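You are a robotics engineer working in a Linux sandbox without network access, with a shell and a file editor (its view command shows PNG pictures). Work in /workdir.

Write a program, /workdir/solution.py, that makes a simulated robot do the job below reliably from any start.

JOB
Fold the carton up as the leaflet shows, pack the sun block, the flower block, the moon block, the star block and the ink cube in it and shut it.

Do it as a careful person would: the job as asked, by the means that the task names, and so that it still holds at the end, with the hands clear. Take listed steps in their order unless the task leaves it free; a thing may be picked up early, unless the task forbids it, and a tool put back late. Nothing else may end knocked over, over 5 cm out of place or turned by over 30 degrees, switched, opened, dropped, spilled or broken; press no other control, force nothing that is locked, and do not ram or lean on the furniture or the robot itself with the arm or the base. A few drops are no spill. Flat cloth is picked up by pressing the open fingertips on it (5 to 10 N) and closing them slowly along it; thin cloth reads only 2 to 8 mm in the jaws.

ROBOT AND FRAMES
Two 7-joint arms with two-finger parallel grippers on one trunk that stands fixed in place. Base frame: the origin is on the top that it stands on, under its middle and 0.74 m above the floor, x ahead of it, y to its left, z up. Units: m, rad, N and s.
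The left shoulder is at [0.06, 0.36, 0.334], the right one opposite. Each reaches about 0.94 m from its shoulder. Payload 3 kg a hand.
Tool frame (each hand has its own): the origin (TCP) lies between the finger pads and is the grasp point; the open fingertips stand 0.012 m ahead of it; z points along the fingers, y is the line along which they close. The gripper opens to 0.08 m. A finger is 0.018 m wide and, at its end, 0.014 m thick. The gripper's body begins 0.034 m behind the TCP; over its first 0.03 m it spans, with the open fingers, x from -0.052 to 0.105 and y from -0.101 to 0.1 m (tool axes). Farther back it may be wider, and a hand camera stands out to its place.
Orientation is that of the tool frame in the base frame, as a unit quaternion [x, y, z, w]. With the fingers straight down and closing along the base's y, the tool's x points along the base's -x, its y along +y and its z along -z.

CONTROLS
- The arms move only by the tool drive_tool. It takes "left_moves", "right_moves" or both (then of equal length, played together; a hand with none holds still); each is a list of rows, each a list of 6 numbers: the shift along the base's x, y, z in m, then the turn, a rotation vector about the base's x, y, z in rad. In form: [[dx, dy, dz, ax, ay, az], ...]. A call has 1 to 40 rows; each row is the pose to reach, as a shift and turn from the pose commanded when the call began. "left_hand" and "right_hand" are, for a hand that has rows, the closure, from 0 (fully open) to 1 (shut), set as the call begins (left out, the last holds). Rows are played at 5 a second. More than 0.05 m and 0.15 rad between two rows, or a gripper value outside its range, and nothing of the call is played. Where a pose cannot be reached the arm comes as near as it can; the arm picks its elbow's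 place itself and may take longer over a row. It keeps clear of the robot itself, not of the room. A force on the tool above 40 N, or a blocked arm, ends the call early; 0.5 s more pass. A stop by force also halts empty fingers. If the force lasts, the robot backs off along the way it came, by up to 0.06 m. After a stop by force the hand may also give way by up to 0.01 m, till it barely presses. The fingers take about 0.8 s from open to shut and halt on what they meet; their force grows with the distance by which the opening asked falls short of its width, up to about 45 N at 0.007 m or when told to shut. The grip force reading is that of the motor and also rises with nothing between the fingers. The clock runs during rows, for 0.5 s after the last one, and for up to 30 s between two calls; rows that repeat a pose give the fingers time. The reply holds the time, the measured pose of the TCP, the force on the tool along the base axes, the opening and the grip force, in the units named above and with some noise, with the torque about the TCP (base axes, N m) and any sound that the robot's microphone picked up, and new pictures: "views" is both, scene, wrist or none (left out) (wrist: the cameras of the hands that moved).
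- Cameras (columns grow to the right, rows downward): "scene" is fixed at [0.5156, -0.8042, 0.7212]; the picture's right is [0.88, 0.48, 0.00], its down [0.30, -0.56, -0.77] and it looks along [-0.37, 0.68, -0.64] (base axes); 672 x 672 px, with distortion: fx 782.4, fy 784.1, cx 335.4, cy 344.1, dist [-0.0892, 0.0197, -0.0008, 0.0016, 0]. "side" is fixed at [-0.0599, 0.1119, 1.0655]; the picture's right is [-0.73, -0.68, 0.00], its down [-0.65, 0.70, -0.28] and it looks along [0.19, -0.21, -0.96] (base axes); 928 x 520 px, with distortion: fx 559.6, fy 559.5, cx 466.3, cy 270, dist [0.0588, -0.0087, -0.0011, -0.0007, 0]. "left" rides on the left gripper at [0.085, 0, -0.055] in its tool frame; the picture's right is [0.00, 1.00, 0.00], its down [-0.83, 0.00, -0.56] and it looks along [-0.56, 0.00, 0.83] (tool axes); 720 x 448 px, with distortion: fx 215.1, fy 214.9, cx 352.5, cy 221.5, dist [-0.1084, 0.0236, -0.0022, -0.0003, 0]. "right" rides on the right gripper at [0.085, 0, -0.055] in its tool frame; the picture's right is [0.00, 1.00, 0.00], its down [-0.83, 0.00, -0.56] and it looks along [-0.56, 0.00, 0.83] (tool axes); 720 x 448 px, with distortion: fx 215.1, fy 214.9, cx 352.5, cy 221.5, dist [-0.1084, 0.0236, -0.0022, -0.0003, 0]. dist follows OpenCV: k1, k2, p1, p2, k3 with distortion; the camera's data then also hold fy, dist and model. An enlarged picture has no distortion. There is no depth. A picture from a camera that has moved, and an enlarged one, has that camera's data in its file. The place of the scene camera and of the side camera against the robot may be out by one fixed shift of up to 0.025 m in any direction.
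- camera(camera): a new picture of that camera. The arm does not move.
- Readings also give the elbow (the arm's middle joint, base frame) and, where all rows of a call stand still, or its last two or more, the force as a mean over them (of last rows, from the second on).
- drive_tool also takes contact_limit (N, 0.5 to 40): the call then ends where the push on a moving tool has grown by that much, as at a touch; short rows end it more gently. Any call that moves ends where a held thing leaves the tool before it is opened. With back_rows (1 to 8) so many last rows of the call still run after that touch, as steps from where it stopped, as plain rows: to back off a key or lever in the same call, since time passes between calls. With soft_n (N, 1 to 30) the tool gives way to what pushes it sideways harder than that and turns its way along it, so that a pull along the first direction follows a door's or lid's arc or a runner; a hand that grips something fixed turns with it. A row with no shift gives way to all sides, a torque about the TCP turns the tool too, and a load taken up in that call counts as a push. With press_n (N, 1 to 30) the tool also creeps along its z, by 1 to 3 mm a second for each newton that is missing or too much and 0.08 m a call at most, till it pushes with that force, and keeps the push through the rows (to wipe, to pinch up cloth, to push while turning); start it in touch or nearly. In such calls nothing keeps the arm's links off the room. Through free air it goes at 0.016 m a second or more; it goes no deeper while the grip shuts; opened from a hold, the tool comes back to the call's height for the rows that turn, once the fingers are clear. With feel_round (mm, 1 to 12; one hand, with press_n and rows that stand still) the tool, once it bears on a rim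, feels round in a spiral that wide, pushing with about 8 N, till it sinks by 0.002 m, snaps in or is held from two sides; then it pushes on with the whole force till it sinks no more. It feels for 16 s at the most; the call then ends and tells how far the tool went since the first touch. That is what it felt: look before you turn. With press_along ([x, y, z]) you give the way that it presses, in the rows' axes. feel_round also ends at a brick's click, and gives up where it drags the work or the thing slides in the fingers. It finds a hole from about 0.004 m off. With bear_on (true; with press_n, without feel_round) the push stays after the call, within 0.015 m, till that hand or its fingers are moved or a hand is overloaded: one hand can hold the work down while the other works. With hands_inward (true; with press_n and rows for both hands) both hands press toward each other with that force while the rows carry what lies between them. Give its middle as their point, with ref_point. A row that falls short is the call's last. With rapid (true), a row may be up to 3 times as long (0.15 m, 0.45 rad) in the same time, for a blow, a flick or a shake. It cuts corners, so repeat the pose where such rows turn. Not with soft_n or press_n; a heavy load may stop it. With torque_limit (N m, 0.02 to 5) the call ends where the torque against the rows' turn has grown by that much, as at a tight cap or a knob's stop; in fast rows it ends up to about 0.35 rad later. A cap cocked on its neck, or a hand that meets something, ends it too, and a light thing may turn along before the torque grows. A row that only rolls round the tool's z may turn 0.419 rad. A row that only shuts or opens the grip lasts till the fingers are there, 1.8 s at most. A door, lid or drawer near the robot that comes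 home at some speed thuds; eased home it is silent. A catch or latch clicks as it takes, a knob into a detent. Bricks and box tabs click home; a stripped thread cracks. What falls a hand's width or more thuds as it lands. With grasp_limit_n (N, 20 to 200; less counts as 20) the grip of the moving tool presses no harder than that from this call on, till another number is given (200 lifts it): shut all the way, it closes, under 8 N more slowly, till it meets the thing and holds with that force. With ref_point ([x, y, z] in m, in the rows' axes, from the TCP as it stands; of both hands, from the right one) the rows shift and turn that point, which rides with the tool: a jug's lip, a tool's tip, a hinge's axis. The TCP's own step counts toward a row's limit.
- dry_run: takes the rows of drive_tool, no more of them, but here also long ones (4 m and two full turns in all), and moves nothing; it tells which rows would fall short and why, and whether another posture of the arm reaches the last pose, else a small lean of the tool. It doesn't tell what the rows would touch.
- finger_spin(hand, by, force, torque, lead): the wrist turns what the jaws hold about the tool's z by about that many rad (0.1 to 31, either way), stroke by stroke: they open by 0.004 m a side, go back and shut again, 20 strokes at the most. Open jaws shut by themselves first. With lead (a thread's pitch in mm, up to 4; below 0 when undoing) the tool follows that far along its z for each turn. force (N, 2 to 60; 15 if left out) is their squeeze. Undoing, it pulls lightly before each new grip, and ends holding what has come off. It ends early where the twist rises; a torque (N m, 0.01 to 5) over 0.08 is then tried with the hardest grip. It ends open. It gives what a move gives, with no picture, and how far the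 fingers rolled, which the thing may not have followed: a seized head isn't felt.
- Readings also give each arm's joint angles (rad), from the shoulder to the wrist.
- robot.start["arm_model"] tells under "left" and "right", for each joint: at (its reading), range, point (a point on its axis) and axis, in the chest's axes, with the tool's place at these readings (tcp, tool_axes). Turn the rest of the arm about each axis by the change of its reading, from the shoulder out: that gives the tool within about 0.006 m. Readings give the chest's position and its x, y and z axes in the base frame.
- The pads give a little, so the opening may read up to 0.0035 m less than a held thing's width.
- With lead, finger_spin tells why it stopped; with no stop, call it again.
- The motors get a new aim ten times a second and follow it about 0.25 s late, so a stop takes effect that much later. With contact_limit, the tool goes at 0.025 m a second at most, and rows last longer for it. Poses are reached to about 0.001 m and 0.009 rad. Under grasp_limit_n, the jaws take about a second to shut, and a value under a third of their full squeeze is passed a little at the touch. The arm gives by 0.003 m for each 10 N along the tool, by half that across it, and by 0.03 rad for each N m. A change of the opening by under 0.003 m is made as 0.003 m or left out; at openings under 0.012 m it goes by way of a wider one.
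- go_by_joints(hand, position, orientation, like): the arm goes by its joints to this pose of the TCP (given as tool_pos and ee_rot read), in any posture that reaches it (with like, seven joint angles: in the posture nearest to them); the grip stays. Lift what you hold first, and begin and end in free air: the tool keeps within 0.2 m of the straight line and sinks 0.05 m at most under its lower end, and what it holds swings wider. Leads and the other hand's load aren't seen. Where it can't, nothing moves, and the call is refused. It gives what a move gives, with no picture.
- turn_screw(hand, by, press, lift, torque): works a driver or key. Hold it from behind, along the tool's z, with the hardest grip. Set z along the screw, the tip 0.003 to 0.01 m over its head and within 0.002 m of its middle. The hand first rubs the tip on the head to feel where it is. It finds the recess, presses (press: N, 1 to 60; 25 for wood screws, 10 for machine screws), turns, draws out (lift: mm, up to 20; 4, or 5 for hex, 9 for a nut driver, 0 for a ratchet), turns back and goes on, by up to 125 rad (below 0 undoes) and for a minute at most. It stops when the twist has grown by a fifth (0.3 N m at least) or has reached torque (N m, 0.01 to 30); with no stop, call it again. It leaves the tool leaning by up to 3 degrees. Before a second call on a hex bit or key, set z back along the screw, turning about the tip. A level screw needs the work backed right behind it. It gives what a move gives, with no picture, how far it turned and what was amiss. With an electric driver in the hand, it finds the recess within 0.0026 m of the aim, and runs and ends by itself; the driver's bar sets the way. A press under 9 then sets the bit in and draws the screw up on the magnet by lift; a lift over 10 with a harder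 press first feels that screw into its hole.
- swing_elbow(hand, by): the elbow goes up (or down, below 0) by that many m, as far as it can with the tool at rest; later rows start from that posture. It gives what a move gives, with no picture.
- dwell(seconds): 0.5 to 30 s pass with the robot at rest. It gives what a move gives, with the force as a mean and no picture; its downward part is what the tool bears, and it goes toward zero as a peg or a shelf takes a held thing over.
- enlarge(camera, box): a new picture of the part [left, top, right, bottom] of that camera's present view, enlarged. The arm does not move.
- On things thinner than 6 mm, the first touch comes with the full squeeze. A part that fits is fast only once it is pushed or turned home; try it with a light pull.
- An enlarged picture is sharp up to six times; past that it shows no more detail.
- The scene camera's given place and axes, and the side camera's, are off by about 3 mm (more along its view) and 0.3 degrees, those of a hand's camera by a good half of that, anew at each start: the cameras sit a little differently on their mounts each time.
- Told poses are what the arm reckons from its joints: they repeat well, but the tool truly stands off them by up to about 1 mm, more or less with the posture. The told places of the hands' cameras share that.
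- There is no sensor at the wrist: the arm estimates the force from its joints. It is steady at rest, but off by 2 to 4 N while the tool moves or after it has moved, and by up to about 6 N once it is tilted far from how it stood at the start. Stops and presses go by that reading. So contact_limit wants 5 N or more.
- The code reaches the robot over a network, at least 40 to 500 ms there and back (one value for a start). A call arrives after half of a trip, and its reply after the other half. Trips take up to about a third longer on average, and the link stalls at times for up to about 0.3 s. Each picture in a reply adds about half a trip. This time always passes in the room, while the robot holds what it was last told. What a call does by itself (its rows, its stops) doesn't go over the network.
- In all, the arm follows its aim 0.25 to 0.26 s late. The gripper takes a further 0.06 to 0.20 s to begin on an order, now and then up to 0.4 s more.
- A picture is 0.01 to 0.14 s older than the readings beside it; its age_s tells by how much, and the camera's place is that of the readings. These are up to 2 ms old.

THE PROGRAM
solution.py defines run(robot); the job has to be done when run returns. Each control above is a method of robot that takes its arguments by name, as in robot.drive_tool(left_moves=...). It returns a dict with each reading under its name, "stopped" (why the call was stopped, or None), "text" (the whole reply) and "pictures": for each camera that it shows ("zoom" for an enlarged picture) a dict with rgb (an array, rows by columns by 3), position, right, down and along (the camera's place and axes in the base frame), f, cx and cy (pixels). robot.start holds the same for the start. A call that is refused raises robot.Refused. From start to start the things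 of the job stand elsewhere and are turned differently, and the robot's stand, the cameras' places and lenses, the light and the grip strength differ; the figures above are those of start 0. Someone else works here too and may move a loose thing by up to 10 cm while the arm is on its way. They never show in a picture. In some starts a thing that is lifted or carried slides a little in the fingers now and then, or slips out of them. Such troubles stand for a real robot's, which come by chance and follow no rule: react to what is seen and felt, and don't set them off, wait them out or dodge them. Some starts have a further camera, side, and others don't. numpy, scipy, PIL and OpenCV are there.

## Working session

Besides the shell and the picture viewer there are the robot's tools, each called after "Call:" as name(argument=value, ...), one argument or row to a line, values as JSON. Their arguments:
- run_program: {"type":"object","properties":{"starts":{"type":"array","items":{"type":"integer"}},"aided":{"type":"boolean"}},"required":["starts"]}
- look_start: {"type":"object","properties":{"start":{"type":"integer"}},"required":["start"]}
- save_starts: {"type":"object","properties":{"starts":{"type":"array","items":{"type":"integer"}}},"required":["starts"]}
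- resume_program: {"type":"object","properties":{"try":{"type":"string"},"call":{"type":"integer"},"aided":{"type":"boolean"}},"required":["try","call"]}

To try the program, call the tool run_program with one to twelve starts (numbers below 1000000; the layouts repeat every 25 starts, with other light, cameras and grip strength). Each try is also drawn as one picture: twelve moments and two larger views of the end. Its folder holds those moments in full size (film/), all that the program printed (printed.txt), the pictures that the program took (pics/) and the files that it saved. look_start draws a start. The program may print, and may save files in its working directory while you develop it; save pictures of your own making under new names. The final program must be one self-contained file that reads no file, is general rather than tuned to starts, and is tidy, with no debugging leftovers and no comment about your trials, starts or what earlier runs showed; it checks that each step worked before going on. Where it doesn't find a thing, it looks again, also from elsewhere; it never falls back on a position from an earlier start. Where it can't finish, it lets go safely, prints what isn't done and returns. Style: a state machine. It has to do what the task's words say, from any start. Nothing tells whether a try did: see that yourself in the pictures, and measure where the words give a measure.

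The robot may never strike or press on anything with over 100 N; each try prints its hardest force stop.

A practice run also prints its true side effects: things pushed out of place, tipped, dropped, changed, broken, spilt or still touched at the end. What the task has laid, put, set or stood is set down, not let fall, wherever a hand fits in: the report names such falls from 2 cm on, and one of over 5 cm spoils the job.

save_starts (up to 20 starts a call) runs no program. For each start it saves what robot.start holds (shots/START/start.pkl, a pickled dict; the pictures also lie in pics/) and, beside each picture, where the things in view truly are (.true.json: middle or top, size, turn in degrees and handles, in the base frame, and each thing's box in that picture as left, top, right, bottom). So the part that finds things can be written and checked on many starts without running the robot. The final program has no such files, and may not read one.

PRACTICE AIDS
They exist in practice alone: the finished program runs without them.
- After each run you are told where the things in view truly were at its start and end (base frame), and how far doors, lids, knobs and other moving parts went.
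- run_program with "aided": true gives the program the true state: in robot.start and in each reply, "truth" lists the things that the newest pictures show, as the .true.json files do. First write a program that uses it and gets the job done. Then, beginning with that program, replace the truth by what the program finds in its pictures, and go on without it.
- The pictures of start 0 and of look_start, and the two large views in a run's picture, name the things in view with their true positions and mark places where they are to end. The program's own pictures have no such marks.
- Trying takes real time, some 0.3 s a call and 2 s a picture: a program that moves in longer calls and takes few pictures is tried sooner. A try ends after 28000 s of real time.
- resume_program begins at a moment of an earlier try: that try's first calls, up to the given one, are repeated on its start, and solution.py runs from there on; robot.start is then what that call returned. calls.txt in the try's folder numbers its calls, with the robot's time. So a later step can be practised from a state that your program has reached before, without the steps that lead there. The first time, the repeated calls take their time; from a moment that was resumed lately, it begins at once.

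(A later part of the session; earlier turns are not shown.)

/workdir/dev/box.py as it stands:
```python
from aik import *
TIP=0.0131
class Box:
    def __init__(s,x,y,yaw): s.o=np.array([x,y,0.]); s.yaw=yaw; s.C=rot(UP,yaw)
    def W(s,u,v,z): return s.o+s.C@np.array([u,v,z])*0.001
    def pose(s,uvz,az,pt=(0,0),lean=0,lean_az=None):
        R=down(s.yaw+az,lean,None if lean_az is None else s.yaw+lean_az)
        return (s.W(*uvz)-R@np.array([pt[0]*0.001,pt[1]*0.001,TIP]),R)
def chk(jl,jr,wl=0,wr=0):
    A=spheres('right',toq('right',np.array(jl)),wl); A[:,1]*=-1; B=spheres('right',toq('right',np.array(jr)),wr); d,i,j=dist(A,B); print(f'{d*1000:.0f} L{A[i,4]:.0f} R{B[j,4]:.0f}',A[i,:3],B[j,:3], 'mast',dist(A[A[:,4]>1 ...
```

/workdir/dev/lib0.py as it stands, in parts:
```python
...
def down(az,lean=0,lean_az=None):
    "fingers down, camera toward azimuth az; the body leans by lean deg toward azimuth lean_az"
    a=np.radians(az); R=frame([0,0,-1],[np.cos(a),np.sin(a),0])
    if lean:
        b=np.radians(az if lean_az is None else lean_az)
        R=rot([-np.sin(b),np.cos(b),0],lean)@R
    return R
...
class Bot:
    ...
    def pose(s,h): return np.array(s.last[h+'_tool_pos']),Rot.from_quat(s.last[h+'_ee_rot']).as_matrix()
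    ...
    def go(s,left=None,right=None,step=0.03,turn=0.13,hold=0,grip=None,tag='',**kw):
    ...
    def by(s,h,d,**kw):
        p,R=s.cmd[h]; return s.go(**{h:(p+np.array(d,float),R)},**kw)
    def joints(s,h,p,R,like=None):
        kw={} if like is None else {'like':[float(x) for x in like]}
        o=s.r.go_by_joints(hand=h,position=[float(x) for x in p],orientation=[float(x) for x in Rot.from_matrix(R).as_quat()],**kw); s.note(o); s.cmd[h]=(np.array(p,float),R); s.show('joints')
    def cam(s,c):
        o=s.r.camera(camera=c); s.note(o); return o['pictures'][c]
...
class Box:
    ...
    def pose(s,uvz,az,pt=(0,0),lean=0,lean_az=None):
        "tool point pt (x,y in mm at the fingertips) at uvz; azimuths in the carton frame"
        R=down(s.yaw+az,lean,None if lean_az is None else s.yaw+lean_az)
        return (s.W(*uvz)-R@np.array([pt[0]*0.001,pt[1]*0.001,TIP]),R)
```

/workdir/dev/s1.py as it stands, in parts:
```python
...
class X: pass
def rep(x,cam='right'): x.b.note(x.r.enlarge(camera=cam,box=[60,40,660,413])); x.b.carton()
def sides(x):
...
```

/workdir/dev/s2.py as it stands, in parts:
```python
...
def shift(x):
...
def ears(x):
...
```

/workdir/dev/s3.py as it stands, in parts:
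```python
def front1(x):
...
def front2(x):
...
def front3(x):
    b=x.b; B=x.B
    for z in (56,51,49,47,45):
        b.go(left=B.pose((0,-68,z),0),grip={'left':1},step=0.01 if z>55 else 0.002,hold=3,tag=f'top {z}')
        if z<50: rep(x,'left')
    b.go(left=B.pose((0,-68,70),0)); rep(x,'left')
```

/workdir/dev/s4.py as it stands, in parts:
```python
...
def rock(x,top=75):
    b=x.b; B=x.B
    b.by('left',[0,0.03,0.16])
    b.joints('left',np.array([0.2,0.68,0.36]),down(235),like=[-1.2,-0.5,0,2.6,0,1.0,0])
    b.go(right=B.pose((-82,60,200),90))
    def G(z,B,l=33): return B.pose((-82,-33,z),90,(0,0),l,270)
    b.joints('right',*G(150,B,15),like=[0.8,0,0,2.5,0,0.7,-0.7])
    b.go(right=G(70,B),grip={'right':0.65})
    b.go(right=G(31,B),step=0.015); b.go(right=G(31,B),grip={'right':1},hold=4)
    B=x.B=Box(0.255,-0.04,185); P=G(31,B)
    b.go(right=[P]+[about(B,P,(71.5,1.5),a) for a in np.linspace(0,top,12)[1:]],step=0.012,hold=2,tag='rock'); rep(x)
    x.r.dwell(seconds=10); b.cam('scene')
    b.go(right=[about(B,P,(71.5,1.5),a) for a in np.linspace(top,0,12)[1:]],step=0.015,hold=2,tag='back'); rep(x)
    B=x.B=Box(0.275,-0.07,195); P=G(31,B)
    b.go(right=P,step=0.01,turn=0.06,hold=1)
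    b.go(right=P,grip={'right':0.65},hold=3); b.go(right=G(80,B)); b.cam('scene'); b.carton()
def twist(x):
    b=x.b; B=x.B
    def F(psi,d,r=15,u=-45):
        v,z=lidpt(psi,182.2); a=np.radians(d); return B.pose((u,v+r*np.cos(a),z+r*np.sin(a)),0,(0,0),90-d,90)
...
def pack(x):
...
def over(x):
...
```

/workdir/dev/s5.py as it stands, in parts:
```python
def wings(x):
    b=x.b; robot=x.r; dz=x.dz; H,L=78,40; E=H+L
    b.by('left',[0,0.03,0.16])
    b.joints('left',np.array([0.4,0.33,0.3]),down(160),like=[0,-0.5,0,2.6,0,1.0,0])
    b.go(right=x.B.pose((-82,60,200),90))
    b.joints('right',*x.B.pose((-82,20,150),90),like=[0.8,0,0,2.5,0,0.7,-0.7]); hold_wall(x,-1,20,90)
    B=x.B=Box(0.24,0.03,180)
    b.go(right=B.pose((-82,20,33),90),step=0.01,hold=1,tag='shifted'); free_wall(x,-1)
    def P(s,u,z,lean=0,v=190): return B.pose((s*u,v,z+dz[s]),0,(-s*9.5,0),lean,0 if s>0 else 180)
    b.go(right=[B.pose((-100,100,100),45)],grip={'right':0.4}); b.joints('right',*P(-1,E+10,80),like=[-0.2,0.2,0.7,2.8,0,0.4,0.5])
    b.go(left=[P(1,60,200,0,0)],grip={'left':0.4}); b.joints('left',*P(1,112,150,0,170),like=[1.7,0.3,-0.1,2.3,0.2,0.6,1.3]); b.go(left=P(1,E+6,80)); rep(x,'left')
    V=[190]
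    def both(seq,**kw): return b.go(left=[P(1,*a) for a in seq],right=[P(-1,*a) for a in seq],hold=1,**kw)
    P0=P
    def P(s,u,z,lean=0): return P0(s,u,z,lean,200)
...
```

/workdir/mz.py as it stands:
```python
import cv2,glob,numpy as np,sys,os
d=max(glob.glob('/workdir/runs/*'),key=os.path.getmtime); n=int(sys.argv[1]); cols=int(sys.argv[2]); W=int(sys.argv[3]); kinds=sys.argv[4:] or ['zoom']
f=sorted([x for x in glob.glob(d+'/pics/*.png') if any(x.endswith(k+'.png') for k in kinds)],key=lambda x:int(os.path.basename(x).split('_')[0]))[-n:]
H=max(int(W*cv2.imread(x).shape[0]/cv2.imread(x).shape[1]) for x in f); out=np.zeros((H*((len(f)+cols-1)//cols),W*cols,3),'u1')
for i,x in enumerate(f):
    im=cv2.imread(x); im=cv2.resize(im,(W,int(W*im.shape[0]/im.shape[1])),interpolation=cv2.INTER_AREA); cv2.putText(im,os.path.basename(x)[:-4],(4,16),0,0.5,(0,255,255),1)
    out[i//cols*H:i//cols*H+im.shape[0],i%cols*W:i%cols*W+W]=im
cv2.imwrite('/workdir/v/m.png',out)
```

```bash
cd /workdir; cat dev/replay.py dev/fake.py dev/sim.py dev/kin.py dev/rob.py; ls runs | tail -8; cat lw
```

```text
# ---- practice only: record replies, replay the first calls of an earlier try ----
import pickle as _pk, os as _os, traceback as _tb
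_inner=run
class _Tape:
    def __init__(s,robot):
        s._r=robot; s._n=0; s.Refused=robot.Refused; s._old=[]; s._f=open('tape.pkl','wb')
        if _RESUME:
            with open(_RESUME[0],'rb') as f:
                s._old=[_pk.load(f) for _ in range(_RESUME[1]+1)]
            s.start=s._unpack(s._old[0][2]); _pk.dump(s._old[0],s._f)
        else:
            s.start=robot.start; _pk.dump(('start',{},s._pack(robot.start)),s._f)
    def _pack(s,o):
        o=dict(o)
        if o.get('pictures'): o['pictures']={k:{**c,'rgb':cv2.imencode('.png',c['rgb'])[1].tobytes()} for k,c in o['pictures'].items()}
        return o
    def _unpack(s,o):
        o=dict(o)
        if o.get('pictures'): o['pictures']={k:{**c,'rgb':cv2.imdecode(np.frombuffer(c['rgb'],'u1'),1)} for k,c in o['pictures'].items()}
        return o
    def __getattr__(s,name):
        def call(**kw):
            s._n+=1
            if s._n<len(s._old):
                e=s._old[s._n]; _pk.dump(e,s._f); s._f.flush()
                if e[0]!=name: print('REPLAY MISMATCH',s._n,e[0],name); raise SystemExit
                for k in ('left_moves','right_moves'):
                    if (k in kw)!=(k in e[1]) or k in kw and np.abs(np.array(kw[k][-1])-e[1][k][-1]).max()>3e-4: print('REPLAY DIFFERS',s._n,k)
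                if s._n==len(s._old)-1: print('=== live from here')
                if 'refused' in e[2]: raise s.Refused(e[2]['refused'])
                return s._unpack(e[2])
            try: o=getattr(s._r,name)(**kw)
            except s.Refused as x:
                _pk.dump((name,kw,{'refused':str(x)}),s._f); s._f.flush(); raise
            _pk.dump((name,kw,s._pack(o)),s._f); s._f.flush(); return o
        return call
def run(robot):
    try: _inner(_Tape(robot))
    except SystemExit: pass
    except Exception: print(_tb.format_exc())
"kinematic stand-in for the robot: checks clearances of solution.py offline"
import sys,os; sys.path.insert(0,'/workdir'); sys.path.insert(0,'/workdir/dev')
from box import *
from tape import load
class Refused(Exception): pass
def arm(h,q,w):
    S=spheres('right',q,w)
    if h=='left': S[:,1]*=-1
    return S
class Fake:
    Refused=Refused
    def __init__(s,o,n,foot=0.42):
        s.start=o; s.q={h:toq('right',np.array(o[h+'_joint angles'])) for h in ('left','right')}; s.w={h:o[h+'_opening'] for h in s.q}; s.n=n; s.foot=foot; s.t=o['t']
    def tcp(s,h):
        F=fk('right',s.q[h])[8]; M=MY if h=='left' else np.eye(3); return M@F[:3,3],M@F[:3,:3]@M
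    def reply(s,text=''):
        o={'t':round(s.t,1),'stopped':None,'text':text,'pictures':{},'truth':[]}
        for h in s.q:
            p,R=s.tcp(h); o.update({h+'_tool_pos':list(p),h+'_ee_rot':list(Rot.from_matrix(R).as_quat()),h+'_wrist_force':[0,0,0],h+'_ft_torque':[0,0,0],h+'_opening':s.w[h],h+'_grasp_force':0,h+'_joint angles':list(toj('right',s.q[h]))})
        return o
    def margins(s,moved):
        S={h:arm(h,s.q[h],s.w[h]) for h in s.q}; c={}
        d,i,j=dist(S['left'],S['right']); c[f'arms']=(d,f'L{S["left"][i,4]:.0f}R{S["right"][j,4]:.0f}')
        for h in moved:
            A=S[h]; L=A[:,4]; m=A[L>=2]; q=s.q[h]; l=np.minimum(q-LO,HI-q); t=A[(L>=3)&(L<9)]
            c[h[0]+' mast']=(dist(m,MAST)[0],''); c[h[0]+' own']=(min(dist(A[L>=6],A[L<=2])[0],dist(A[L==5],A[L<=1])[0],dist(A[L>=8],A[L==5])[0]+0.02),'')
            c[h[0]+' leaf']=(leaf(m[:,:3],m[:,3],s.foot,y1=0.2)+0.01,''); c[h[0]+' table']=((t[:,2]-t[:,3]).min()+0.012,''); c[h[0]+' lim']=(l.min()*0.3,f'J{l.argmin()+1}')
        return c
    def solve(s,h,p,R):
        M=MY if h=='left' else np.eye(3); q,ok=ik('right',M@p,M@R@M,s.q[h],lim=False); s.q[h]=q; return ok
    def report(s,cs,moved,what):
        bad=[]
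        for k in cs[0]:
            i=int(np.argmin([c[k][0] for c in cs])); d,x=cs[i][k]
            if d<0.022: bad.append(f'{k} {d*1000:.0f}{x}@{i}/{len(cs)}')
        if bad or '-v' in sys.argv: print(s.n,what,' '.join(f'{h[0]}={np.round(s.tcp(h)[0]*1000).astype(int).tolist()} q={toj("right",s.q[h]).round(1).tolist()}' for h in moved).replace(', ',','),'|','; '.join(bad))
    def drive_tool(s,**kw):
        s.n+=1; moved=[h for h in s.q if h+'_moves' in kw]; P={h:s.tcp(h) for h in moved}; cs=[]
        for h in moved:
            if h+'_hand' in kw: s.w[h]=0.08*(1-kw[h+'_hand'])
        for i in range(len(kw[moved[0]+'_moves'])):
            for h in moved:
                r=np.array(kw[h+'_moves'][i])
                if not s.solve(h,P[h][0]+r[:3],Rot.from_rotvec(r[3:]).as_matrix()@P[h][1]): print(s.n,'IK fails',h,i)
            cs.append(s.margins(moved)); s.t+=0.2
        s.t+=0.6; s.report(cs,moved,''); return s.reply()
    def go_by_joints(s,hand,position,orientation,like=None):
        s.n+=1; M=MY if hand=='left' else np.eye(3); Q=aik('right',M@np.array(position),M@Rot.from_quat(orientation).as_matrix()@M,720)
        ref=s.q[hand] if like is None else toq('right',np.array(like)); q=Q[np.linalg.norm(Q-ref,axis=1).argmin()]; q0=s.q[hand]; cs=[]
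        for t in np.linspace(0,1,16): s.q[hand]=q0+(q-q0)*t; cs.append(s.margins([hand]))
        s.report(cs,[hand],'joints'); return s.reply()
    def __getattr__(s,name):
        def call(**kw):
            s.n+=1; o=s.reply(); o['pictures']={kw.get('camera','x'):{},'zoom':{}}; s.t+=kw.get('seconds',0); return o
        return call
if __name__=='__main__':
    src=open('/workdir/solution.py').read(); os.makedirs('/tmp/fk',exist_ok=True); os.chdir('/tmp/fk'); g={}; exec(compile(src,'solution.py','exec'),g)
    if g['_RESUME']:
        T=load(g['_RESUME'][0].split('/')[-2][:3]); n=g['_RESUME'][1]; o=[e[2] for e in T[:n+1] if 'left_tool_pos' in e[2]][-1]
    else: n=0; o=dict(load(sys.argv[1])[0][2]); o['pictures']={}
    g['_Tape']._pack=lambda s,o:{}
    g['run'](Fake(o,n)); L=open('log.txt').read().split('=== live')[-1]
    print('\n'.join(l for l in L.split('\n') if 'gap' in l or 'REPLAY' in l)); print(L[L.find('Traceback'):] if 'Traceback' in L else 'end')
"offline: follow waypoints with the controller's IK and report the least margins"
from box import *
def arm(h,q,w):
    S=spheres('right',q,w)
    if h=='left': S[:,1]*=-1
    return S
def nearest(h,p,R,like):
    M=MY if h=='left' else np.eye(3); Q=aik('right',M@p,M@R@M,360)
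    if not len(Q): return None
    return Q[np.linalg.norm(Q-toq('right',np.array(like)),axis=1).argmin()]
def marg(q,w,foot,hs):
    S={h:arm(h,q[h],w) for h in q}; c={}
    if len(S)>1:
        d,i,j=dist(S['left'][S['left'][:,4]>=2],S['right']); d2=dist(S['right'][S['right'][:,4]>=3],S['left'][S['left'][:,4]<2])[0]; c['arms']=min(d,d2)
    for h in hs:
        A=S[h]; L=A[:,4]; m=A[L>=2]; l=np.minimum(q[h]-LO,HI-q[h]); t=A[(L>=3)&(L<9)]
        c[h[0]+'mast']=dist(m,MAST)[0]; c[h[0]+'own']=min(dist(A[L>=6],A[L<=2])[0],dist(A[L>=8],A[L==5])[0]+0.02)
        c[h[0]+'leaf']=leaf(m[:,:3],m[:,3],foot,y1=0.2)+0.01; c[h[0]+'lim']=l.min()*0.3
    return c
def follow(ways,like,w=0.0,foot=0.435,show=False):
    "ways: list of dict(hand:pose)"
    q={h:nearest(h,*ways[0][h],like[h]) for h in ways[0]}
    if any(v is None for v in q.values()): return {'ik':-0.1}
    cur=dict(ways[0]); out=marg(q,w,foot,q)
    for k,wy in enumerate(ways[1:]):
        for h,(p,R) in wy.items():
            M=MY if h=='left' else np.eye(3); p0,R0=cur[h]; r=Rot.from_matrix(R@R0.T).as_rotvec(); n=int(max(2,np.linalg.norm(p-p0)/0.02,np.linalg.norm(r)/0.08))
            for t in np.linspace(0,1,n+1)[1:]:
                q[h],ok=ik('right',M@(p0+(p-p0)*t),M@Rot.from_rotvec(r*t).as_matrix()@R0@M,q[h],lim=False)
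            cur[h]=(p,R)
        c=marg(q,w,foot,wy)
        if show: print(k+1,{h[0]:toj('right',q[h]).round(1).tolist() for h in wy},low(c))
        for n_,v in c.items(): out[n_]=min(out.get(n_,1),v)
    return out
def low(c): return ' '.join(f'{k}={v*1000:.0f}' for k,v in c.items() if v<0.03)
import numpy as np, cv2
from scipy.spatial.transform import Rotation as Rot
np.set_printoptions(precision=3,suppress=True,linewidth=200)
def unit(v):
    v=np.asarray(v,float); return v/np.linalg.norm(v)
def rot(axis,deg): return Rot.from_rotvec(unit(axis)*np.radians(deg)).as_matrix()
def frame(z,x):
    z=unit(z); x=unit(np.asarray(x,float)-z*(z@x)); return np.c_[x,np.cross(z,x),z]
UP=np.array([0,0,1.])
def down(az,lean=0,lean_az=None):
    a=np.radians(az); R=frame([0,0,-1],[np.cos(a),np.sin(a),0])
    if lean:
        b=np.radians(az if lean_az is None else lean_az); R=rot([-np.sin(b),np.cos(b),0],lean)@R
    return R
DH=[(0,0.333,0),(0,0,-90),(0,0.316,90),(0.0825,0,90),(-0.0825,0.384,-90),(0,0,90),(0.088,0,90)]
LO=np.array([-2.862,-1.728,-2.862,-3.037,-2.862,0.0175,-2.862]); HI=np.array([2.862,1.728,2.862,-0.105,2.862,3.717,2.862])
BASE={'left':np.array([0.06,0.36,0.001]),'right':np.array([0.06,-0.36,0.001])}
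def toq(h,j):
    s=-1 if h=='left' else 1
    return np.array([s*j[0],j[1],s*j[2],-j[3],J5*s*j[4],np.pi-j[5],s*j[6]+np.pi/4])
def toj(h,q):
    s=-1 if h=='left' else 1
    return np.array([s*q[0],q[1],s*q[2],-q[3],J5*s*q[4],np.pi-q[5],s*(q[6]-np.pi/4)])
J5=1
_F=[]
for a,d,al in DH:
    c,s=np.cos(np.radians(al)),np.sin(np.radians(al))
    _F.append(np.array([[1,0,0,a],[0,c,-s,-s*d],[0,s,c,c*d],[0,0,0,1.]]))
_T=np.eye(4); _T[:3,:3]=rot(UP,135); _T[2,3]=0.207
def fk(h,q):
    T=np.eye(4); T[:3,3]=BASE[h]; out=[T]
    for i in range(7):
        c,s=np.cos(q[i]),np.sin(q[i])
        T=T@_F[i]@np.array([[c,-s,0,0],[s,c,0,0],[0,0,1,0],[0,0,0,1.]]); out.append(T)
    out.append(T@_T); return out
def rv(R):
    v=np.array([R[2,1]-R[1,2],R[0,2]-R[2,0],R[1,0]-R[0,1]])/2; s=np.linalg.norm(v); c=(np.trace(R)-1)/2
    return v*np.arctan2(s,c)/s if s>1e-9 else v
def jac(F):
    z=np.array([T[:3,2] for T in F[1:8]]); p=np.array([T[:3,3] for T in F[1:8]])
    return np.r_[np.cross(z,F[8][:3,3]-p).T,z.T]
def ik(h,p,R,q,it=60,lim=True):
    q=q.copy()
    for k in range(it):
        F=fk(h,q); e=np.r_[p-F[8][:3,3],rv(R@F[8][:3,:3].T)]
        if np.linalg.norm(e)<1e-5: return q,True
        J=jac(F); d=J.T@np.linalg.solve(J@J.T+1e-4*np.eye(6),e)
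        q=q+d*min(1,0.4/np.abs(d).max())
        if lim: q=np.clip(q,LO,HI)
    return q,np.linalg.norm(e)<1e-3
def cap(a,b,r,r2=None):
    a,b=np.array(a,float),np.array(b,float); n=max(1,int(np.ceil(np.linalg.norm(b-a)/(0.6*r)))); r2=r if r2 is None else r2
    return [[*(a+(b-a)*k/n),r+(r2-r)*k/n] for k in range(n+1)]
def box(x,y,z,r):
    g=[np.linspace(a+r,b-r,max(1,int(np.ceil((b-a-2*r)/r))+1)) if b-a>2*r else [(a+b)/2] for a,b in (x,y,z)]
    return [[i,j,k,r*1.1] for i in g[0] for j in g[1] for k in g[2]]
SPH=[cap((0,0,0.03),(0,0,0.1),0.072,0.062)+cap((-0.1,0.04,0.03),(-0.1,-0.04,0.03),0.055)+cap((-0.05,0.03,0.04),(-0.05,-0.03,0.04),0.055),
 cap((0,0,-0.17),(0,-0.02,-0.09),0.057)+cap((0,-0.02,-0.09),(0,-0.075,0),0.057)+cap((0,-0.075,0),(0,-0.03,0),0.057),
 cap((0,0,0.03),(0,0,0.075),0.057)+cap((0,0,0.075),(0,-0.09,0.02),0.057)+cap((0,-0.09,0.02),(0,-0.17,0),0.057),
 cap((0,0,-0.11),(0.02,0.01,-0.06),0.057)+cap((0.02,0.01,-0.06),(0.0825,0.056,0),0.057),
 cap((0,0,0.057),(-0.06,0.06,0.015),0.057)+cap((-0.06,0.06,0.015),(-0.0825,0.11,0),0.057)+cap((0,0,0.057),(0,0,0.02),0.057),
 cap((0,0,-0.25),(0,0.01,-0.2),0.057)+cap((0,0.03,-0.18),(0,0.085,-0.09),0.045,0.035)+cap((0,0.085,-0.09),(0,0.08,0),0.035,0.05)+cap((0,0.08,0),(0,0.05,0),0.048),
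 cap((0,0,0.008),(0.088,0.01,0),0.05,0.046)+cap((0.088,0.038,0),(0.088,-0.03,0),0.046),
 cap((0,0,0.06),(0,0,0.1),0.045)+cap((0.02,0.02,0.08),(0.045,0.045,0.085),0.026),
 box((-0.022,0.022),(-0.102,0.102),(-0.1,-0.034),0.02)+cap((0,-0.07,-0.1),(0,0.07,-0.1),0.028)+box((-0.054,-0.022),(-0.02,0.02),(-0.09,-0.04),0.015)+[[0.085,0,-0.055,0.022]]+cap((0.085,0,-0.06),(0.03,0,-0.11),0.008)]
SPH=[np.array(s) for s in SPH]
def fingers(w): return np.array(sum([cap((0,s*(w/2+0.007),0.004),(0,s*(w/2+0.015),-0.034),0.009,0.012) for s in (1,-1)],[]))
def spheres(h,q,w=0.0):
    F=fk(h,q); out=[]
    for i,(T,S) in enumerate(zip(F+[F[8]],SPH+[fingers(w)])): out.append(np.c_[S[:,:3]@T[:3,:3].T+T[:3,3],S[:,3],np.full(len(S),i)])
    return np.vstack(out)
MAST=np.array(cap((0,0,0.01),(0,0,0.05),0.048)+cap((-0.09,0.012,0.093),(0.06,0.012,0.093),0.017)+cap((-0.09,-0.012,0.093),(0.06,-0.012,0.093),0.017)+cap((-0.003,0,0.1),(-0.175,0,0.9),0.018))
def dist(A,B):
    D=np.linalg.norm(A[:,None,:3]-B[None,:,:3],axis=2)-A[:,None,3]-B[None,:,3]
    i,j=np.unravel_index(D.argmin(),D.shape); return D[i,j],i,j
def project(c,P):
    d=np.asarray(P)-np.array(c['position']); z=d@np.array(c['along']); x=d@np.array(c['right'])/z; y=d@np.array(c['down'])/z
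    if 'dist' in c:
        k1,k2,p1,p2,k3=c['dist']; r2=x*x+y*y; g=1+k1*r2+k2*r2**2+k3*r2**3
        x,y=x*g+2*p1*x*y+p2*(r2+2*x*x), y*g+p1*(r2+2*y*y)+2*p2*x*y
    return c['cx']+c['f']*x, c['cy']+c.get('fy',c['f'])*y, z

def family(h,p,R,n=14,seed=0):
    "postures along the self-motion that reach the pose (elbow-up ones)"
    az=np.arctan2(*(p-BASE[h])[1::-1]); out=[]
    for q3 in np.linspace(-1.5,1.5,7):
      for q7 in (-2,0.8,2.6):
        q,ok=ik(h,p,R,np.array([az-q3*0.7,0.3,q3,-2.4,0,2.6,q7]),it=40)
        if not ok or any(np.abs(q-x).max()<0.25 for x in out): continue
        out.append(q)
        for sg in (1,-1):
            x=q.copy(); prev=None
            for k in range(60):
                N=np.linalg.svd(jac(fk(h,x)))[2][-1]
                N=N*sg if prev is None else N*np.sign(N@prev); prev=N
                x,ok=ik(h,p,R,x+0.2*N,it=8,lim=False)
                if not ok or (x<LO).any() or (x>HI).any() or any(np.abs(x-y).max()<0.06 for y in out): break
                out.append(x)
    return out
def leaflet(S,foot=0.31,y0=-0.5,y1=0.1):
    "clearance to a board that leans back 30 deg from x=foot"
    d=(foot-S[:,0])*0.866+S[:,2]*0.5; s=(S[:,0]-foot)*0.5+S[:,2]*0.866
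    ds=np.maximum(s-0.306,0); dy=np.maximum(np.maximum(y0-S[:,1],S[:,1]-y1),0)
    out=np.sqrt(np.maximum(d,0)**2+ds**2+dy**2); out=np.where((d<0)&(ds==0)&(dy==0),d,np.where(d<0,np.hypot(ds,dy),out))
    return (out-S[:,3]).min()
def solo(h,q,w=0,foot=0.31):
    S=spheres(h,q,w); L=S[:,4]; o='left' if h=='right' else 'right'
    m=S[L>=2]
    c=dict(mast=dist(m,MAST)[0],own=min(dist(S[L>=6],S[L<=2])[0],dist(S[L==5],S[L<=1])[0]),wrist=dist(S[L>=8],S[L==5])[0]+0.02,leaf=leaflet(m,foot),table=(S[(L>=3)&(L<9),2]-S[(L>=3)&(L<9),3]).min()+0.01,
           lim=min((q-LO).min(),(HI-q).min())*0.2,obase=dist(m,np.array([[*BASE[o][:2],z,0.075] for z in (0.03,0.1,0.17,0.25,0.33)]))[0])
    return S,c
def best(h,p,R,w=0,foot=0.31,top=12):
    r=[(min(c.values()),q,S,c) for q in family(h,p,R) for S,c in [solo(h,q,w,foot)]]
    r.sort(key=lambda x:-x[0]); return r[:top]
def fmt(c): return ' '.join(f'{k}={v*1000:.0f}' for k,v in c.items() if v<0.04)
def pair(L,Rr,foot=0.31,show=True):
    A=best('left',*L,foot=foot,top=25); B=best('right',*Rr,foot=foot,top=25); res=None
    for a in A:
        for b in B:
            if res and min(a[0],b[0],0.05)<res[0]-0.002: continue
            d,i,j=dist(a[2],b[2]); sc=min(a[0],b[0],d,0.05)+0.05*min(d,0.05)+0.01*(a[0]+b[0])
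            if not res or sc>res[0]: res=(sc,d,int(a[2][i,4]),int(b[2][j,4]),a,b)
    if show:
        if res: print(f'  score {res[0]*1000:.0f} arms={res[1]*1000:.0f}(L{res[2]},R{res[3]}) L[{fmt(res[4][3])}] R[{fmt(res[5][3])}]',np.round(toj('left',res[4][1]),2).tolist(),np.round(toj('right',res[5][1]),2).tolist())
        else: print('  none',len(A),len(B))
    return res
from box import *
_cache={}
def nat(h,p,R,w=0,foot=0.43,j3=(-0.25,0.0,0.35)):
    "postures at several elbow swivels"
    a=post(h,p,R,w,foot,n=200)
    if a is None: return None
    k=[]
    for t in j3:
        d=np.abs(a['Q'][:,2]-t)+(a['Q'][:,1]<-0.9)*9; i=d.argmin()
        if d[i]<0.2: k.append(i)
    if len(k)<2: return None
    return dict(s=a['s'][k],Q=a['Q'][k],P=a['P'][k],r=a['r'],L=a['L'],c={n:v[k] for n,v in a['c'].items()})
def two(A,B):
    if A is None or B is None: return -0.099
    ma=A['L']>=2; mb=B['L']>=1
    D=dd(A['P'][:,None,ma],A['r'][ma],B['P'][None,:,mb],B['r'][mb])
    return min(np.median(D),np.median(A['s']),np.median(B['s']))
def ear(B,s,e,phi,az,lean=0,la=0,r=42):
    a=np.radians(phi); d=np.array([-s*np.sin(a),e*np.cos(a)]); n=np.array([s*np.cos(a),e*np.sin(a)])
    p=np.array([s*84,e*68])+r*d+13*n
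    return B.pose((*p,32),az,(0,0),lean,la)
043_start20
044_start20
045_start20
046_start20
047_start20
048_start20
049_start20
050_start20
#!/bin/bash
/workdir/lg $1 | sed "s/'[lr][sfb]e\?': [0-9.]*,\? \?//g; s/'\(wt\|iw\|fw\)': [0-9.]*,\? \?//g"
```

View /workdir/v/leaf.png

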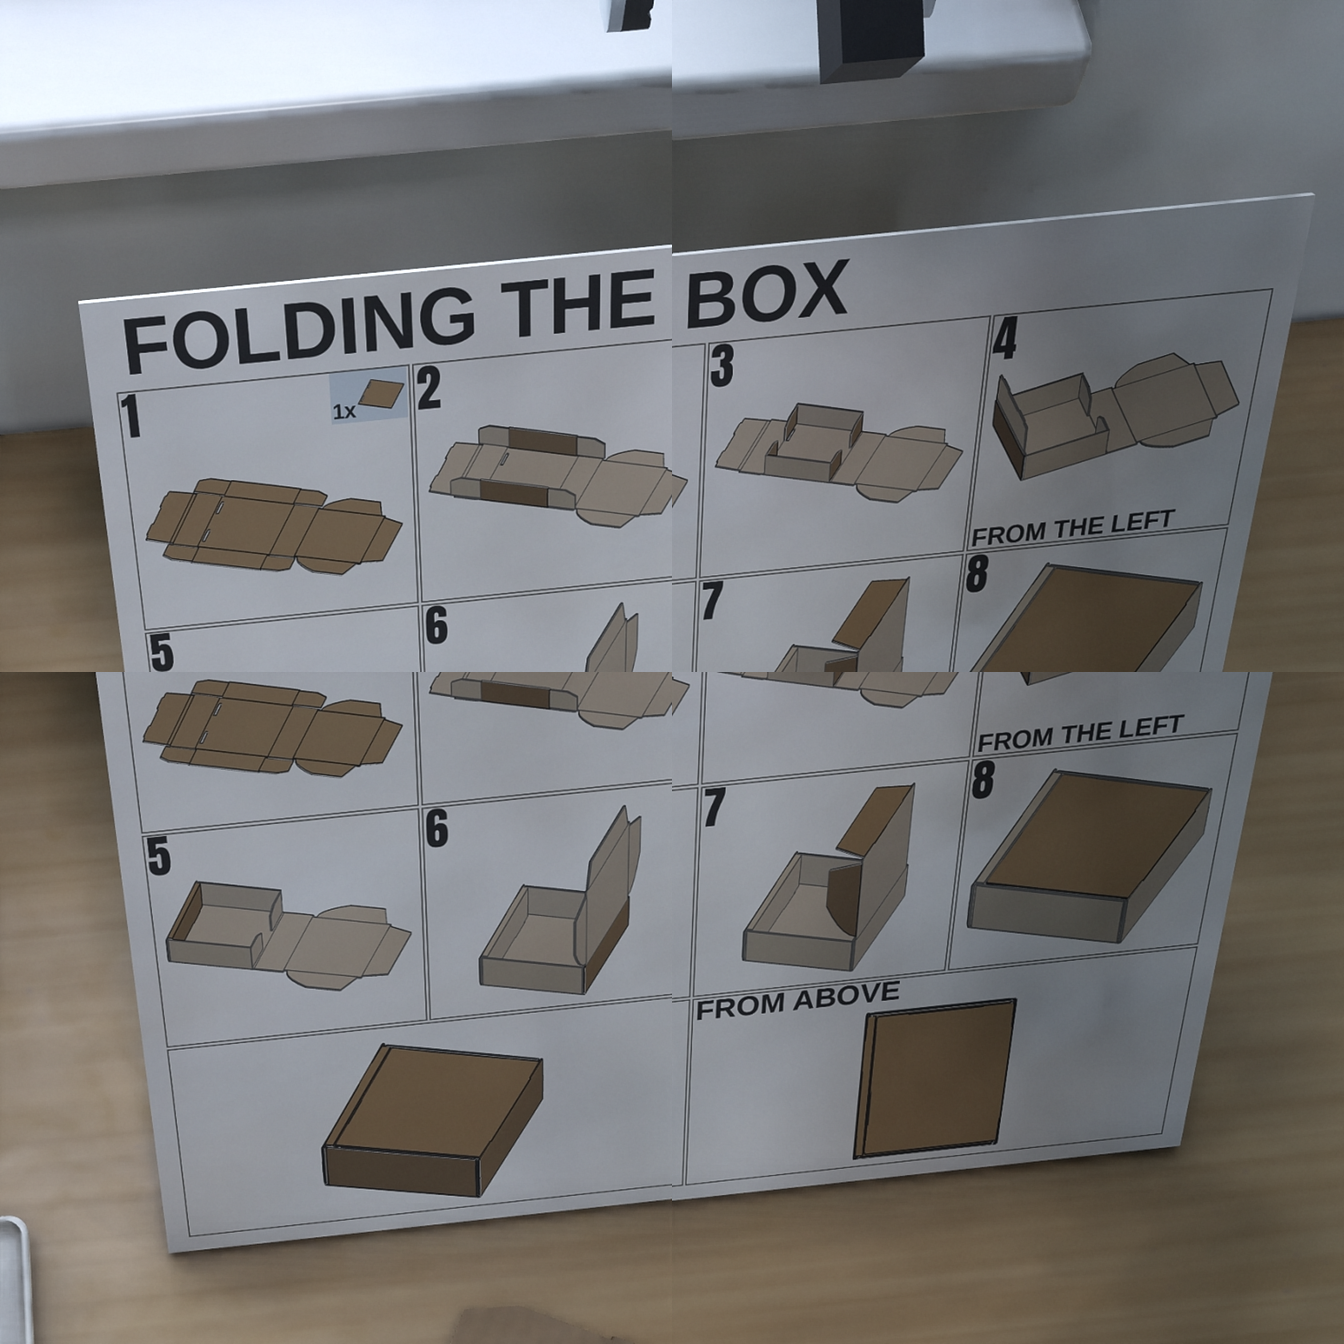

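```bash
cd /workdir; sed -i 's/B=x.B=Box(0.24,0.03,180)/B=x.B=Box(0.252,0.055,180)/' dev/s5.py; ./fk e21 040 158
```

```text
161  r=[347,-131,212] q=[-2.1,0.4,2.8,2.8,-0.2,0.7,-0.7] | r lim 20J4@0/5
172  l=[182,55,213] q=[0.6,-0.6,0.7,2.9,0.5,0.8,0.8] | l lim 21J4@7/13
189  l=[127,-145,19] q=[1.6,0.5,-0.2,2.3,0.1,0.3,1.4] r=[377,-145,18] q=[0.1,0.4,0.3,2.7,-0.6,0.2,1.1] | l mast 18@7/11
199  l=[164,-145,42] q=[1.6,0.5,-0.2,2.3,0.1,0.3,1.3] | l mast 18@0/14

end
```

Call:
resume_program(
  try="040_start20",
  call=158,
  aided=true,
)

```text
start 20: the program ran to its end; ended at 412 s after 54 calls; force stops 0; side effects: order tray was pushed out of place; picture: runs/051_start20/film.png
truly, at the start (base frame, m): carton middle [0.244, -0.093, 0.002], turned -165.0 degrees; sun block middle [0.041, 0.163, 0.014], turned -95.0 degrees; carton inside top [0.245, -0.095, 0.003], turned -165.0 degrees; flower block middle [0.102, 0.158, 0.014], turned -95.0 degrees; moon block middle [0.223, 0.149, 0.014], turned -95.0 degrees; star block middle [0.284, 0.144, 0.014], turned -95.0 degrees; ink cube middle [0.162, 0.153, 0.014], turned -95.0 degrees; box folding leaflet middle [0.515, -0.046, 0.133], turned -88.0 degrees; yellow t-shirt middle [0.481, 0.35, 0.036], its own corners (two of the hem, then the upper outer ends) [[0.402, 0.345, 0.005], [0.474, 0.353, 0.005], [0.53, 0.251, 0.005], [0.426, 0.426, 0.005]], the middle of its top edge [0.565, 0.327, 0.009], 20% lying open; blue basket middle [0.478, 0.34, 0.04], turned -90.0 degrees; carton left side middle [0.347, -0.066, 0.002], turned to -0.0 degrees (shut 90.0, open 0.0); carton left front ear middle [0.322, 0.028, 0.002], turned to -0.0 degrees (shut 90.0, open 0.0); carton left back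 ear middle [0.371, -0.159, 0.002], turned to 0.0 degrees (shut 90.0, open 0.0); order tray middle [0.162, 0.153, 0.005], turned -5.0 degrees
truly, at the end (base frame, m): carton middle [0.256, 0.057, 0.002], turned 180.0 degrees; sun block middle [0.038, 0.21, 0.014], turned -89.0 degrees; carton inside top [0.256, 0.055, 0.003], turned 180.0 degrees; flower block middle [0.099, 0.211, 0.014], turned -89.0 degrees; moon block middle [0.221, 0.213, 0.014], turned -89.0 degrees; star block middle [0.282, 0.213, 0.014], turned -89.0 degrees; ink cube middle [0.16, 0.211, 0.014], turned -89.0 degrees; carton left lid wing middle [0.33, -0.134, 0.02], turned to 94.7 degrees (shut 90.0, open 0.0); carton right lid wing middle [0.178, -0.133, 0.02], turned to 91.6 degrees (shut 90.0, open 0.0); carton lid middle [0.255, -0.13, 0.002], turned to 0.0 degrees (shut 90.0, open 0.0); carton left back ear middle [0.31, -0.015, 0.026], turned to 82.2 degrees (shut 90.0, open 0.0); carton lid flap middle [0.254, -0.217, 0.002], turned to 0.1 degrees (shut 90.0, open 0.0); carton right back ear middle [0.201, -0.011, 0.027], turned to 89.0 degrees (shut 90.0, open 0.0); box folding leaflet middle [0.515, -0.046, 0.133], turned -88.0 degrees; carton back wall middle [0.255, -0.039, 0.002], turned to -0.0 degrees (shut 90.0, open 0.0); carton left side middle [0.338, 0.057, 0.026], turned to 89.0 degrees (shut 90.0, open 0.0)
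truly, parts that move: carton left side turns from 90 (shut) to 0 (open) degrees: -0 at the start, -0 to 89.1 on the way, 89 at the end; carton left front ear turns from 90 (shut) to 0 (open) degrees: -0 at the start, -0 to 89.6 on the way, 89.6 at the end; carton left back ear turns from 90 (shut) to 0 (open) degrees: 0 at the start, 0 to 82.3 on the way, 82.2 at the end; carton wall top turns from 90 (shut) to 0 (open) degrees: 84 at the start, 84 to 84 on the way, 84 at the end; carton inner wall turns from 90 (shut) to 0 (open) degrees: 95.1 at the start, 95.1 to 95.1 on the way, 95.1 at the end; carton front wall turns from 90 (shut) to 0 (open) degrees: 89.4 at the start, 89.4 to 89.4 on the way, 89.4 at the end; carton right front ear turns from 90 (shut) to 0 (open) degrees: 89.6 at the start, 89.6 to 89.6 on the way, 89.6 at the end; carton left lid wing turns from 90 (shut) to 0 (open) degrees: 0.2 at the start, 0.2 to 158.8 on the way, 94.7 at the end
```

```bash
cd /workdir; ./lw 70; python3 mz.py 1 1 672 scene
```

```text
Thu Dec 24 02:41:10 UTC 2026
/workdir/runs/051_start20

=== live from here
 carton [0.265, -0.071, 0.002] -180.0 0 {}
[joints] #160 t=313.2 l p=400 330 300 e=-0.2 0.5 0.1 F=-0 -1 -1 op=0 r p=347 -202 92 e=0.4 -0.2 -0.5 F=0 -0 1 op=32
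[joints] #162 t=320.1 l p=400 330 300 e=0.0 0.3 0.2 F=-1 -1 -2 op=0 r p=347 -90 163 e=0.1 0.3 -0.3 F=1 -2 2 op=32
[held] #166 t=325.4 r p=347 -90 45 e=0.1 0.3 2.0 F=-1 -2 6 op=2
[shifted] #167 t=328.8 r p=334 35 46 e=0.0 0.1 -0.2 F=-1 -1 1 op=2
[joints] #171 t=335.8 l p=400 330 300 e=0.0 0.3 0.1 F=-1 -1 -2 op=0 r p=390 -135 93 e=0.2 -0.4 0.0 F=0 -2 1 op=48
[joints] #173 t=341.6 l p=130 -116 163 e=-0.1 -0.5 -0.3 F=-2 1 0 op=48 r p=390 -135 93 e=0.1 -0.3 -0.1 F=0 -1 1 op=48
 carton [0.252, 0.055, 0.002] 180.0 0 {}
[edge] #177 t=347.1 l p=125 -144 19 e=-2.4 0.6 -0.3 F=-6 1 -3 op=16 r p=379 -144 20 e=2.1 0.7 0.4 F=6 -1 1 op=16
[lift] #178 t=348.5 l p=124 -145 27 e=-2.7 0.4 -0.8 F=-6 0 -2 op=16 r p=379 -145 27 e=1.8 0.1 0.1 F=6 -2 -1 op=16
[sq 6] #179 t=349.7 l p=125 -144 27 e=-6.3 0.7 -0.5 F=-14 -0 -1 op=16 r p=379 -145 29 e=5.8 0.1 1.5 F=15 -2 -0 op=16
shrunk 0.4000000000000057
[sq 8] #180 t=350.8 l p=125 -145 26 e=-8.6 0.3 -1.7 F=-19 0 -0 op=16 r p=378 -145 29 e=7.2 -0.4 2.0 F=18 -1 0 op=16
shrunk 0.6999999999999886
[sq 10] #181 t=351.8 l p=126 -145 27 e=-8.9 0.4 -0.9 F=-18 1 -1 op=16 r p=377 -145 30 e=7.9 0.1 2.4 F=18 -1 0 op=16
shrunk 3.7000000000000455
[sq 12] #182 t=352.8 l p=128 -145 28 e=-9.0 0.2 0.1 F=-22 2 1 op=16 r p=376 -144 31 e=8.7 0.5 3.7 F=22 -2 5 op=16
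shrunk 6.800000000000011
 carton [0.252, 0.056, 0.002] -180.0 0 {'rlw': 20.2, 'llw': 25.3}
[released] #185 t=358.5 l p=121 -145 14 e=-0.2 -0.1 -0.4 F=0 0 -0 op=16 r p=383 -145 14 e=0.1 -0.1 0.3 F=0 -1 -1 op=16
 carton [0.252, 0.055, 0.002] -180.0 0 {'rlw': 7.9, 'llw': 11.1}
[24] #187 t=361.3 l p=128 -145 23 e=-6.2 0.4 -0.2 F=-15 1 -1 op=16 r p=376 -145 25 e=5.4 0.2 2.1 F=15 -1 3 op=16
 carton [0.253, 0.056, 0.002] 180.0 0 {'rlw': 20.5, 'llw': 26.8}
[45] #189 t=363.6 l p=134 -145 34 e=-4.3 -0.4 1.3 F=-11 2 2 op=16 r p=368 -145 35 e=3.3 0.3 2.5 F=10 -1 4 op=16
 carton [0.253, 0.055, 0.002] 180.0 0 {'rlw': 40.5, 'llw': 46.9}
[seat] #192 t=369.2 l p=126 -145 19 e=-0.2 0.0 -0.2 F=-0 -1 -0 op=16 r p=377 -145 18 e=-0.1 -0.4 -0.4 F=-0 -2 -0 op=16
 carton [0.253, 0.055, 0.002] 180.0 0 {'rlw': 19.9, 'llw': 23.7}
[90] #194 t=372.9 r p=341 -145 43 e=0.8 -0.1 0.8 F=4 -1 1 op=16
 carton [0.251, 0.056, 0.003] 180.0 1 {'rlw': 21.8, 'llw': 86.1}
[over] #196 t=375.5 r p=316 -145 23 e=1.1 0.0 1.1 F=3 -0 4 op=16
 carton [0.251, 0.056, 0.002] -180.0 0 {'rlw': 20.9, 'llw': 157.8}
[off] #199 t=388.8 r p=354 -145 43 e=-0.3 -0.2 -0.3 F=1 -1 1 op=16
[low stop] #200 t=391.0 r p=347 -145 16 e=0.6 -0.2 -0.2 F=2 -0 2 op=16
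 carton [0.253, 0.056, 0.002] -180.0 0 {'rlw': 20.2, 'llw': 94.8}
[90] #202 t=394.7 l p=163 -146 43 e=-1.2 -0.6 0.7 F=-3 0 2 op=16
 carton [0.257, 0.056, 0.002] -179.0 0 {'rlw': 79.9, 'llw': 109.2}
[over] #204 t=397.1 l p=189 -146 24 e=-0.1 -1.0 2.1 F=-3 -2 4 op=16
 carton [0.257, 0.057, 0.002] -180.0 0 {'rlw': 152.6, 'llw': 109.2}
[off] #207 t=410.3 l p=150 -145 43 e=0.4 0.1 -0.1 F=2 -1 -0 op=16
 carton [0.256, 0.057, 0.002] 180.0 0 {'rlw': 91.6, 'llw': 94.8}
[up] #209 t=411.8 l p=143 -145 93 e=0.2 0.3 -0.0 F=1 -0 -2 op=16 r p=364 -145 91 e=0.1 -0.3 -0.1 F=1 -1 2 op=16
 carton [0.256, 0.057, 0.002] 180.0 0 {'rlw': 91.6, 'llw': 94.7}
 carton [0.256, 0.057, 0.002] 180.0 0 {'rlw': 91.6, 'llw': 94.7}
```

View /workdir/v/m.png

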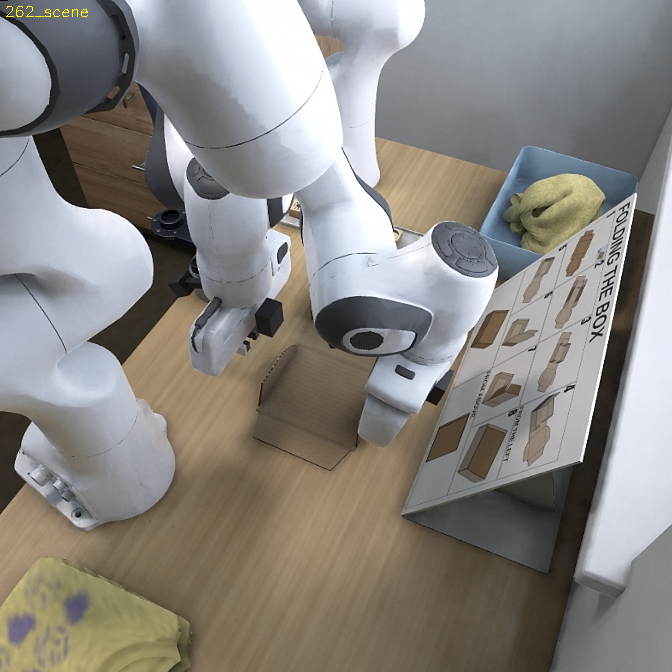

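```bash
cd /workdir; sed -i 's/def F(psi,d,r=15,u=-45)/def F(psi,d,r=15,u=-25)/' dev/s4.py
python3 - <<'E'
import re
s=open('/workdir/dev/s4.py').read()
s=s.replace("""    b.by('left',[0,0.03,0.16])
    b.joints('left',np.array([0.2,0.68,0.36]),down(235),like=[-1.2,-0.5,0,2.6,0,1.0,0])
    b.go(right=B.pose((-82,60,200),90))
""","""    b.go(left=[B.pose((70,150,130),0),B.pose((40,-20,200),-20),(np.array([0.38,0.28,0.3]),down(170))])
    b.joints('left',np.array([0.2,0.68,0.36]),down(235),like=[-1.2,-0.5,0,2.6,0,1.0,0])
    b.go(right=B.pose((-82,100,150),60)); B=x.B=Box(0.256,0.057,180)
""")
open('/workdir/dev/s4.py','w').write(s)
E
cat > dev/s6.py <<'E'
def shut(x):
    b=x.b; B=x.B
    def K(psi,dv=0,az=90,lean=10,u=-20,dz=0):
        a=np.radians(psi); return B.pose((u,71.5+133.3*np.cos(a)+dv,52+133.3*np.sin(a)+dz),az,(0,0),lean,90)
    b.go(right=[K(106,13,dz=-3),K(106,8,dz=-2),K(106,0,dz=-2)],step=0.004,hold=1,tag='on top')
    def G(v,z,l): return B.pose((-82,v,z),270,(0,0),l,270)
    b.go(left=G(-42,31,14),grip={'left':0.7},hold=3)
    b.go(left=[G(-48,58,14),G(-100,70,10),B.pose((-100,-150,100),270)],step=0.015); rep(x)
    b.go(right=[K(113,1),K(120,1),K(127,1,70),K(135,1,45,12)],step=0.01,hold=1,tag='135'); rep(x)
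    b.go(right=[K(144,1,20,16),K(153,1,0,20)],step=0.01,hold=1,tag='153'); rep(x); b.cam('scene')
    def face(al,d,y,lean,u=-15):
        a=np.radians(al); return B.pose((u,71.5-d*np.cos(a)+1.5*np.sin(a),50.4+d*np.sin(a)+1.5*np.cos(a)),0,(0,y),lean,90)
    b.go(right=[face(26,130,14,22),face(25,85,14,22)],step=0.01,hold=1,tag='slid'); rep(x)
    b.go(right=[face(25,98,54,22)],grip={'right':0},step=0.01,hold=1,tag='open'); rep(x)
    def S(lean,v=73,z=38): return B.pose((-15,v,z),0,(0,-40),lean,90)
    b.go(right=[face(25,76,40,25),S(33,77),S(33,73.5)],step=0.006,hold=1,tag='stop'); rep(x); b.cam('scene')
    def T(v,z=62,lean=20): return B.pose((10,v,z),270,(-9.5,0),lean,270)
    b.go(left=[T(-130,80),T(-95)],grip={'left':1})
    b.go(right=S(30,73.5),hold=1,tag='30'); rep(x,'left')
    b.go(left=[T(-72,66),T(-60,64)],step=0.005,hold=1,tag='pushed'); rep(x,'left'); b.cam('scene')
    for lam in (27,24,21):
        b.go(right=S(lam,73.5),left=T(-60,62),turn=0.02,hold=1,tag=f'lam {lam}'); rep(x,'left')
    b.go(left=T(-100,66),step=0.01); rep(x,'left')
    for lam in (16,12,9):
        b.go(right=S(lam,73.5),turn=0.02,hold=1,tag=f'lam {lam}'); rep(x,'left')
    b.cam('scene'); x.r.dwell(seconds=10)
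    b.go(right=[S(14,75),S(14,80,70),S(10,80,120)],step=0.01,tag='off'); rep(x); b.cam('scene'); x.r.dwell(seconds=10); rep(x)
E
cat > dev/e22.py <<'E'
def run(robot):
    x=X(); x.r=robot; b=x.b=Bot(robot)
    sides(x); shift(x); ears(x); front1(x); front2(x); front3(x); wings(x); rock(x); twist(x); pack(x); over(x); shut(x)
E
./fk e22 051 212
```

```text
213  l=[380,280,300] q=[0.9,-0.8,-0.6,2.7,-0.5,1.1,0.5] | arms 11L6R5@2/20
230  r=[368,-319,164] q=[0.6,-0.4,-0.7,2.9,0.3,0.7,-0.6] | r lim 17J4@15/19
236  r=[358,-283,123] q=[0.4,-0.2,-0.2,3.0,-0.2,0.4,0.1] | r lim 7J4@6/9
239  r=[354,-270,120] q=[0.2,-0.1,0.2,2.9,-0.8,0.7,0.9] | r lim 9J4@0/9
246  r=[356,-276,122] q=[0.2,-0.2,0.1,3.0,-0.6,0.5,0.6] | r lim 20J4@7/9
247  r=[356,-276,122] q=[0.2,-0.2,0.1,3.0,-0.6,0.5,0.6] | r lim 20J4@0/4
248  r=[352,-263,176] q=[0.3,-0.4,0.1,3.0,-0.4,0.7,0.4] | r lim 19J4@0/2
252  r=[310,-123,183] q=[0.8,-0.3,-0.1,2.9,-0.0,0.6,-0.3] | r lim 22J4@0/7
268  r=[393,-298,93] q=[0.2,-0.0,-0.0,2.9,-0.0,0.3,-1.6] | r leaf 16@14/15
274  r=[327,-148,179] q=[0.5,-0.4,0.2,2.9,0.1,0.6,-1.3] | r leaf 19@0/18
285  r=[283,-24,125] q=[0.7,0.0,0.4,2.8,1.1,0.3,-0.2] | arms 1L8R8@6/8
288  r=[293,-79,95] q=[0.6,0.0,0.3,2.8,1.4,0.3,-0.6] | arms 11L8R8@0/8
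298  l=[246,-2,73] q=[1.0,0.3,0.3,2.5,2.3,-0.1,-2.4] | arms -6L5R5@7/9
301  l=[246,-2,71] q=[1.0,0.3,0.3,2.5,2.3,-0.1,-2.5] r=[301,-108,68] q=[0.5,0.1,0.3,2.8,1.6,0.4,-1.0] | arms -23L5R5@2/4
303  l=[246,-2,71] q=[1.0,0.3,0.3,2.5,2.3,-0.1,-2.5] r=[300,-107,66] q=[0.6,0.1,0.3,2.8,1.5,0.3,-0.9] | arms -40L5R5@2/4
305  l=[246,-2,71] q=[1.0,0.3,0.3,2.5,2.3,-0.1,-2.5] r=[300,-106,65] q=[0.6,0.1,0.3,2.8,1.5,0.3,-0.9] | arms -57L5R5@2/4
307  l=[236,37,75] q=[1.0,0.2,0.2,2.6,2.4,-0.0,-2.5] | arms -50L5R5@0/5
309  r=[299,-103,62] q=[0.6,0.2,0.3,2.8,1.3,0.2,-0.7] | arms -41L5R5@4/6
311  r=[299,-102,59] q=[0.7,0.2,0.3,2.8,1.2,0.1,-0.5] | arms -43L5R5@1/5
313  r=[299,-101,57] q=[0.8,0.2,0.2,2.8,1.0,0.1,-0.3] | arms -37L5R5@0/4
317  r=[301,-108,140] q=[0.5,-0.2,0.3,2.9,0.6,0.4,0.1] | arms -42L5R5@0/10
   hand gap 2 at row 6 of 8
   hand gap 10 at row 0 of 8
   hand gap 9 at row 2 of 4
   hand gap 2 at row 2 of 4
   hand gap 10 at row 0 of 5
end
```

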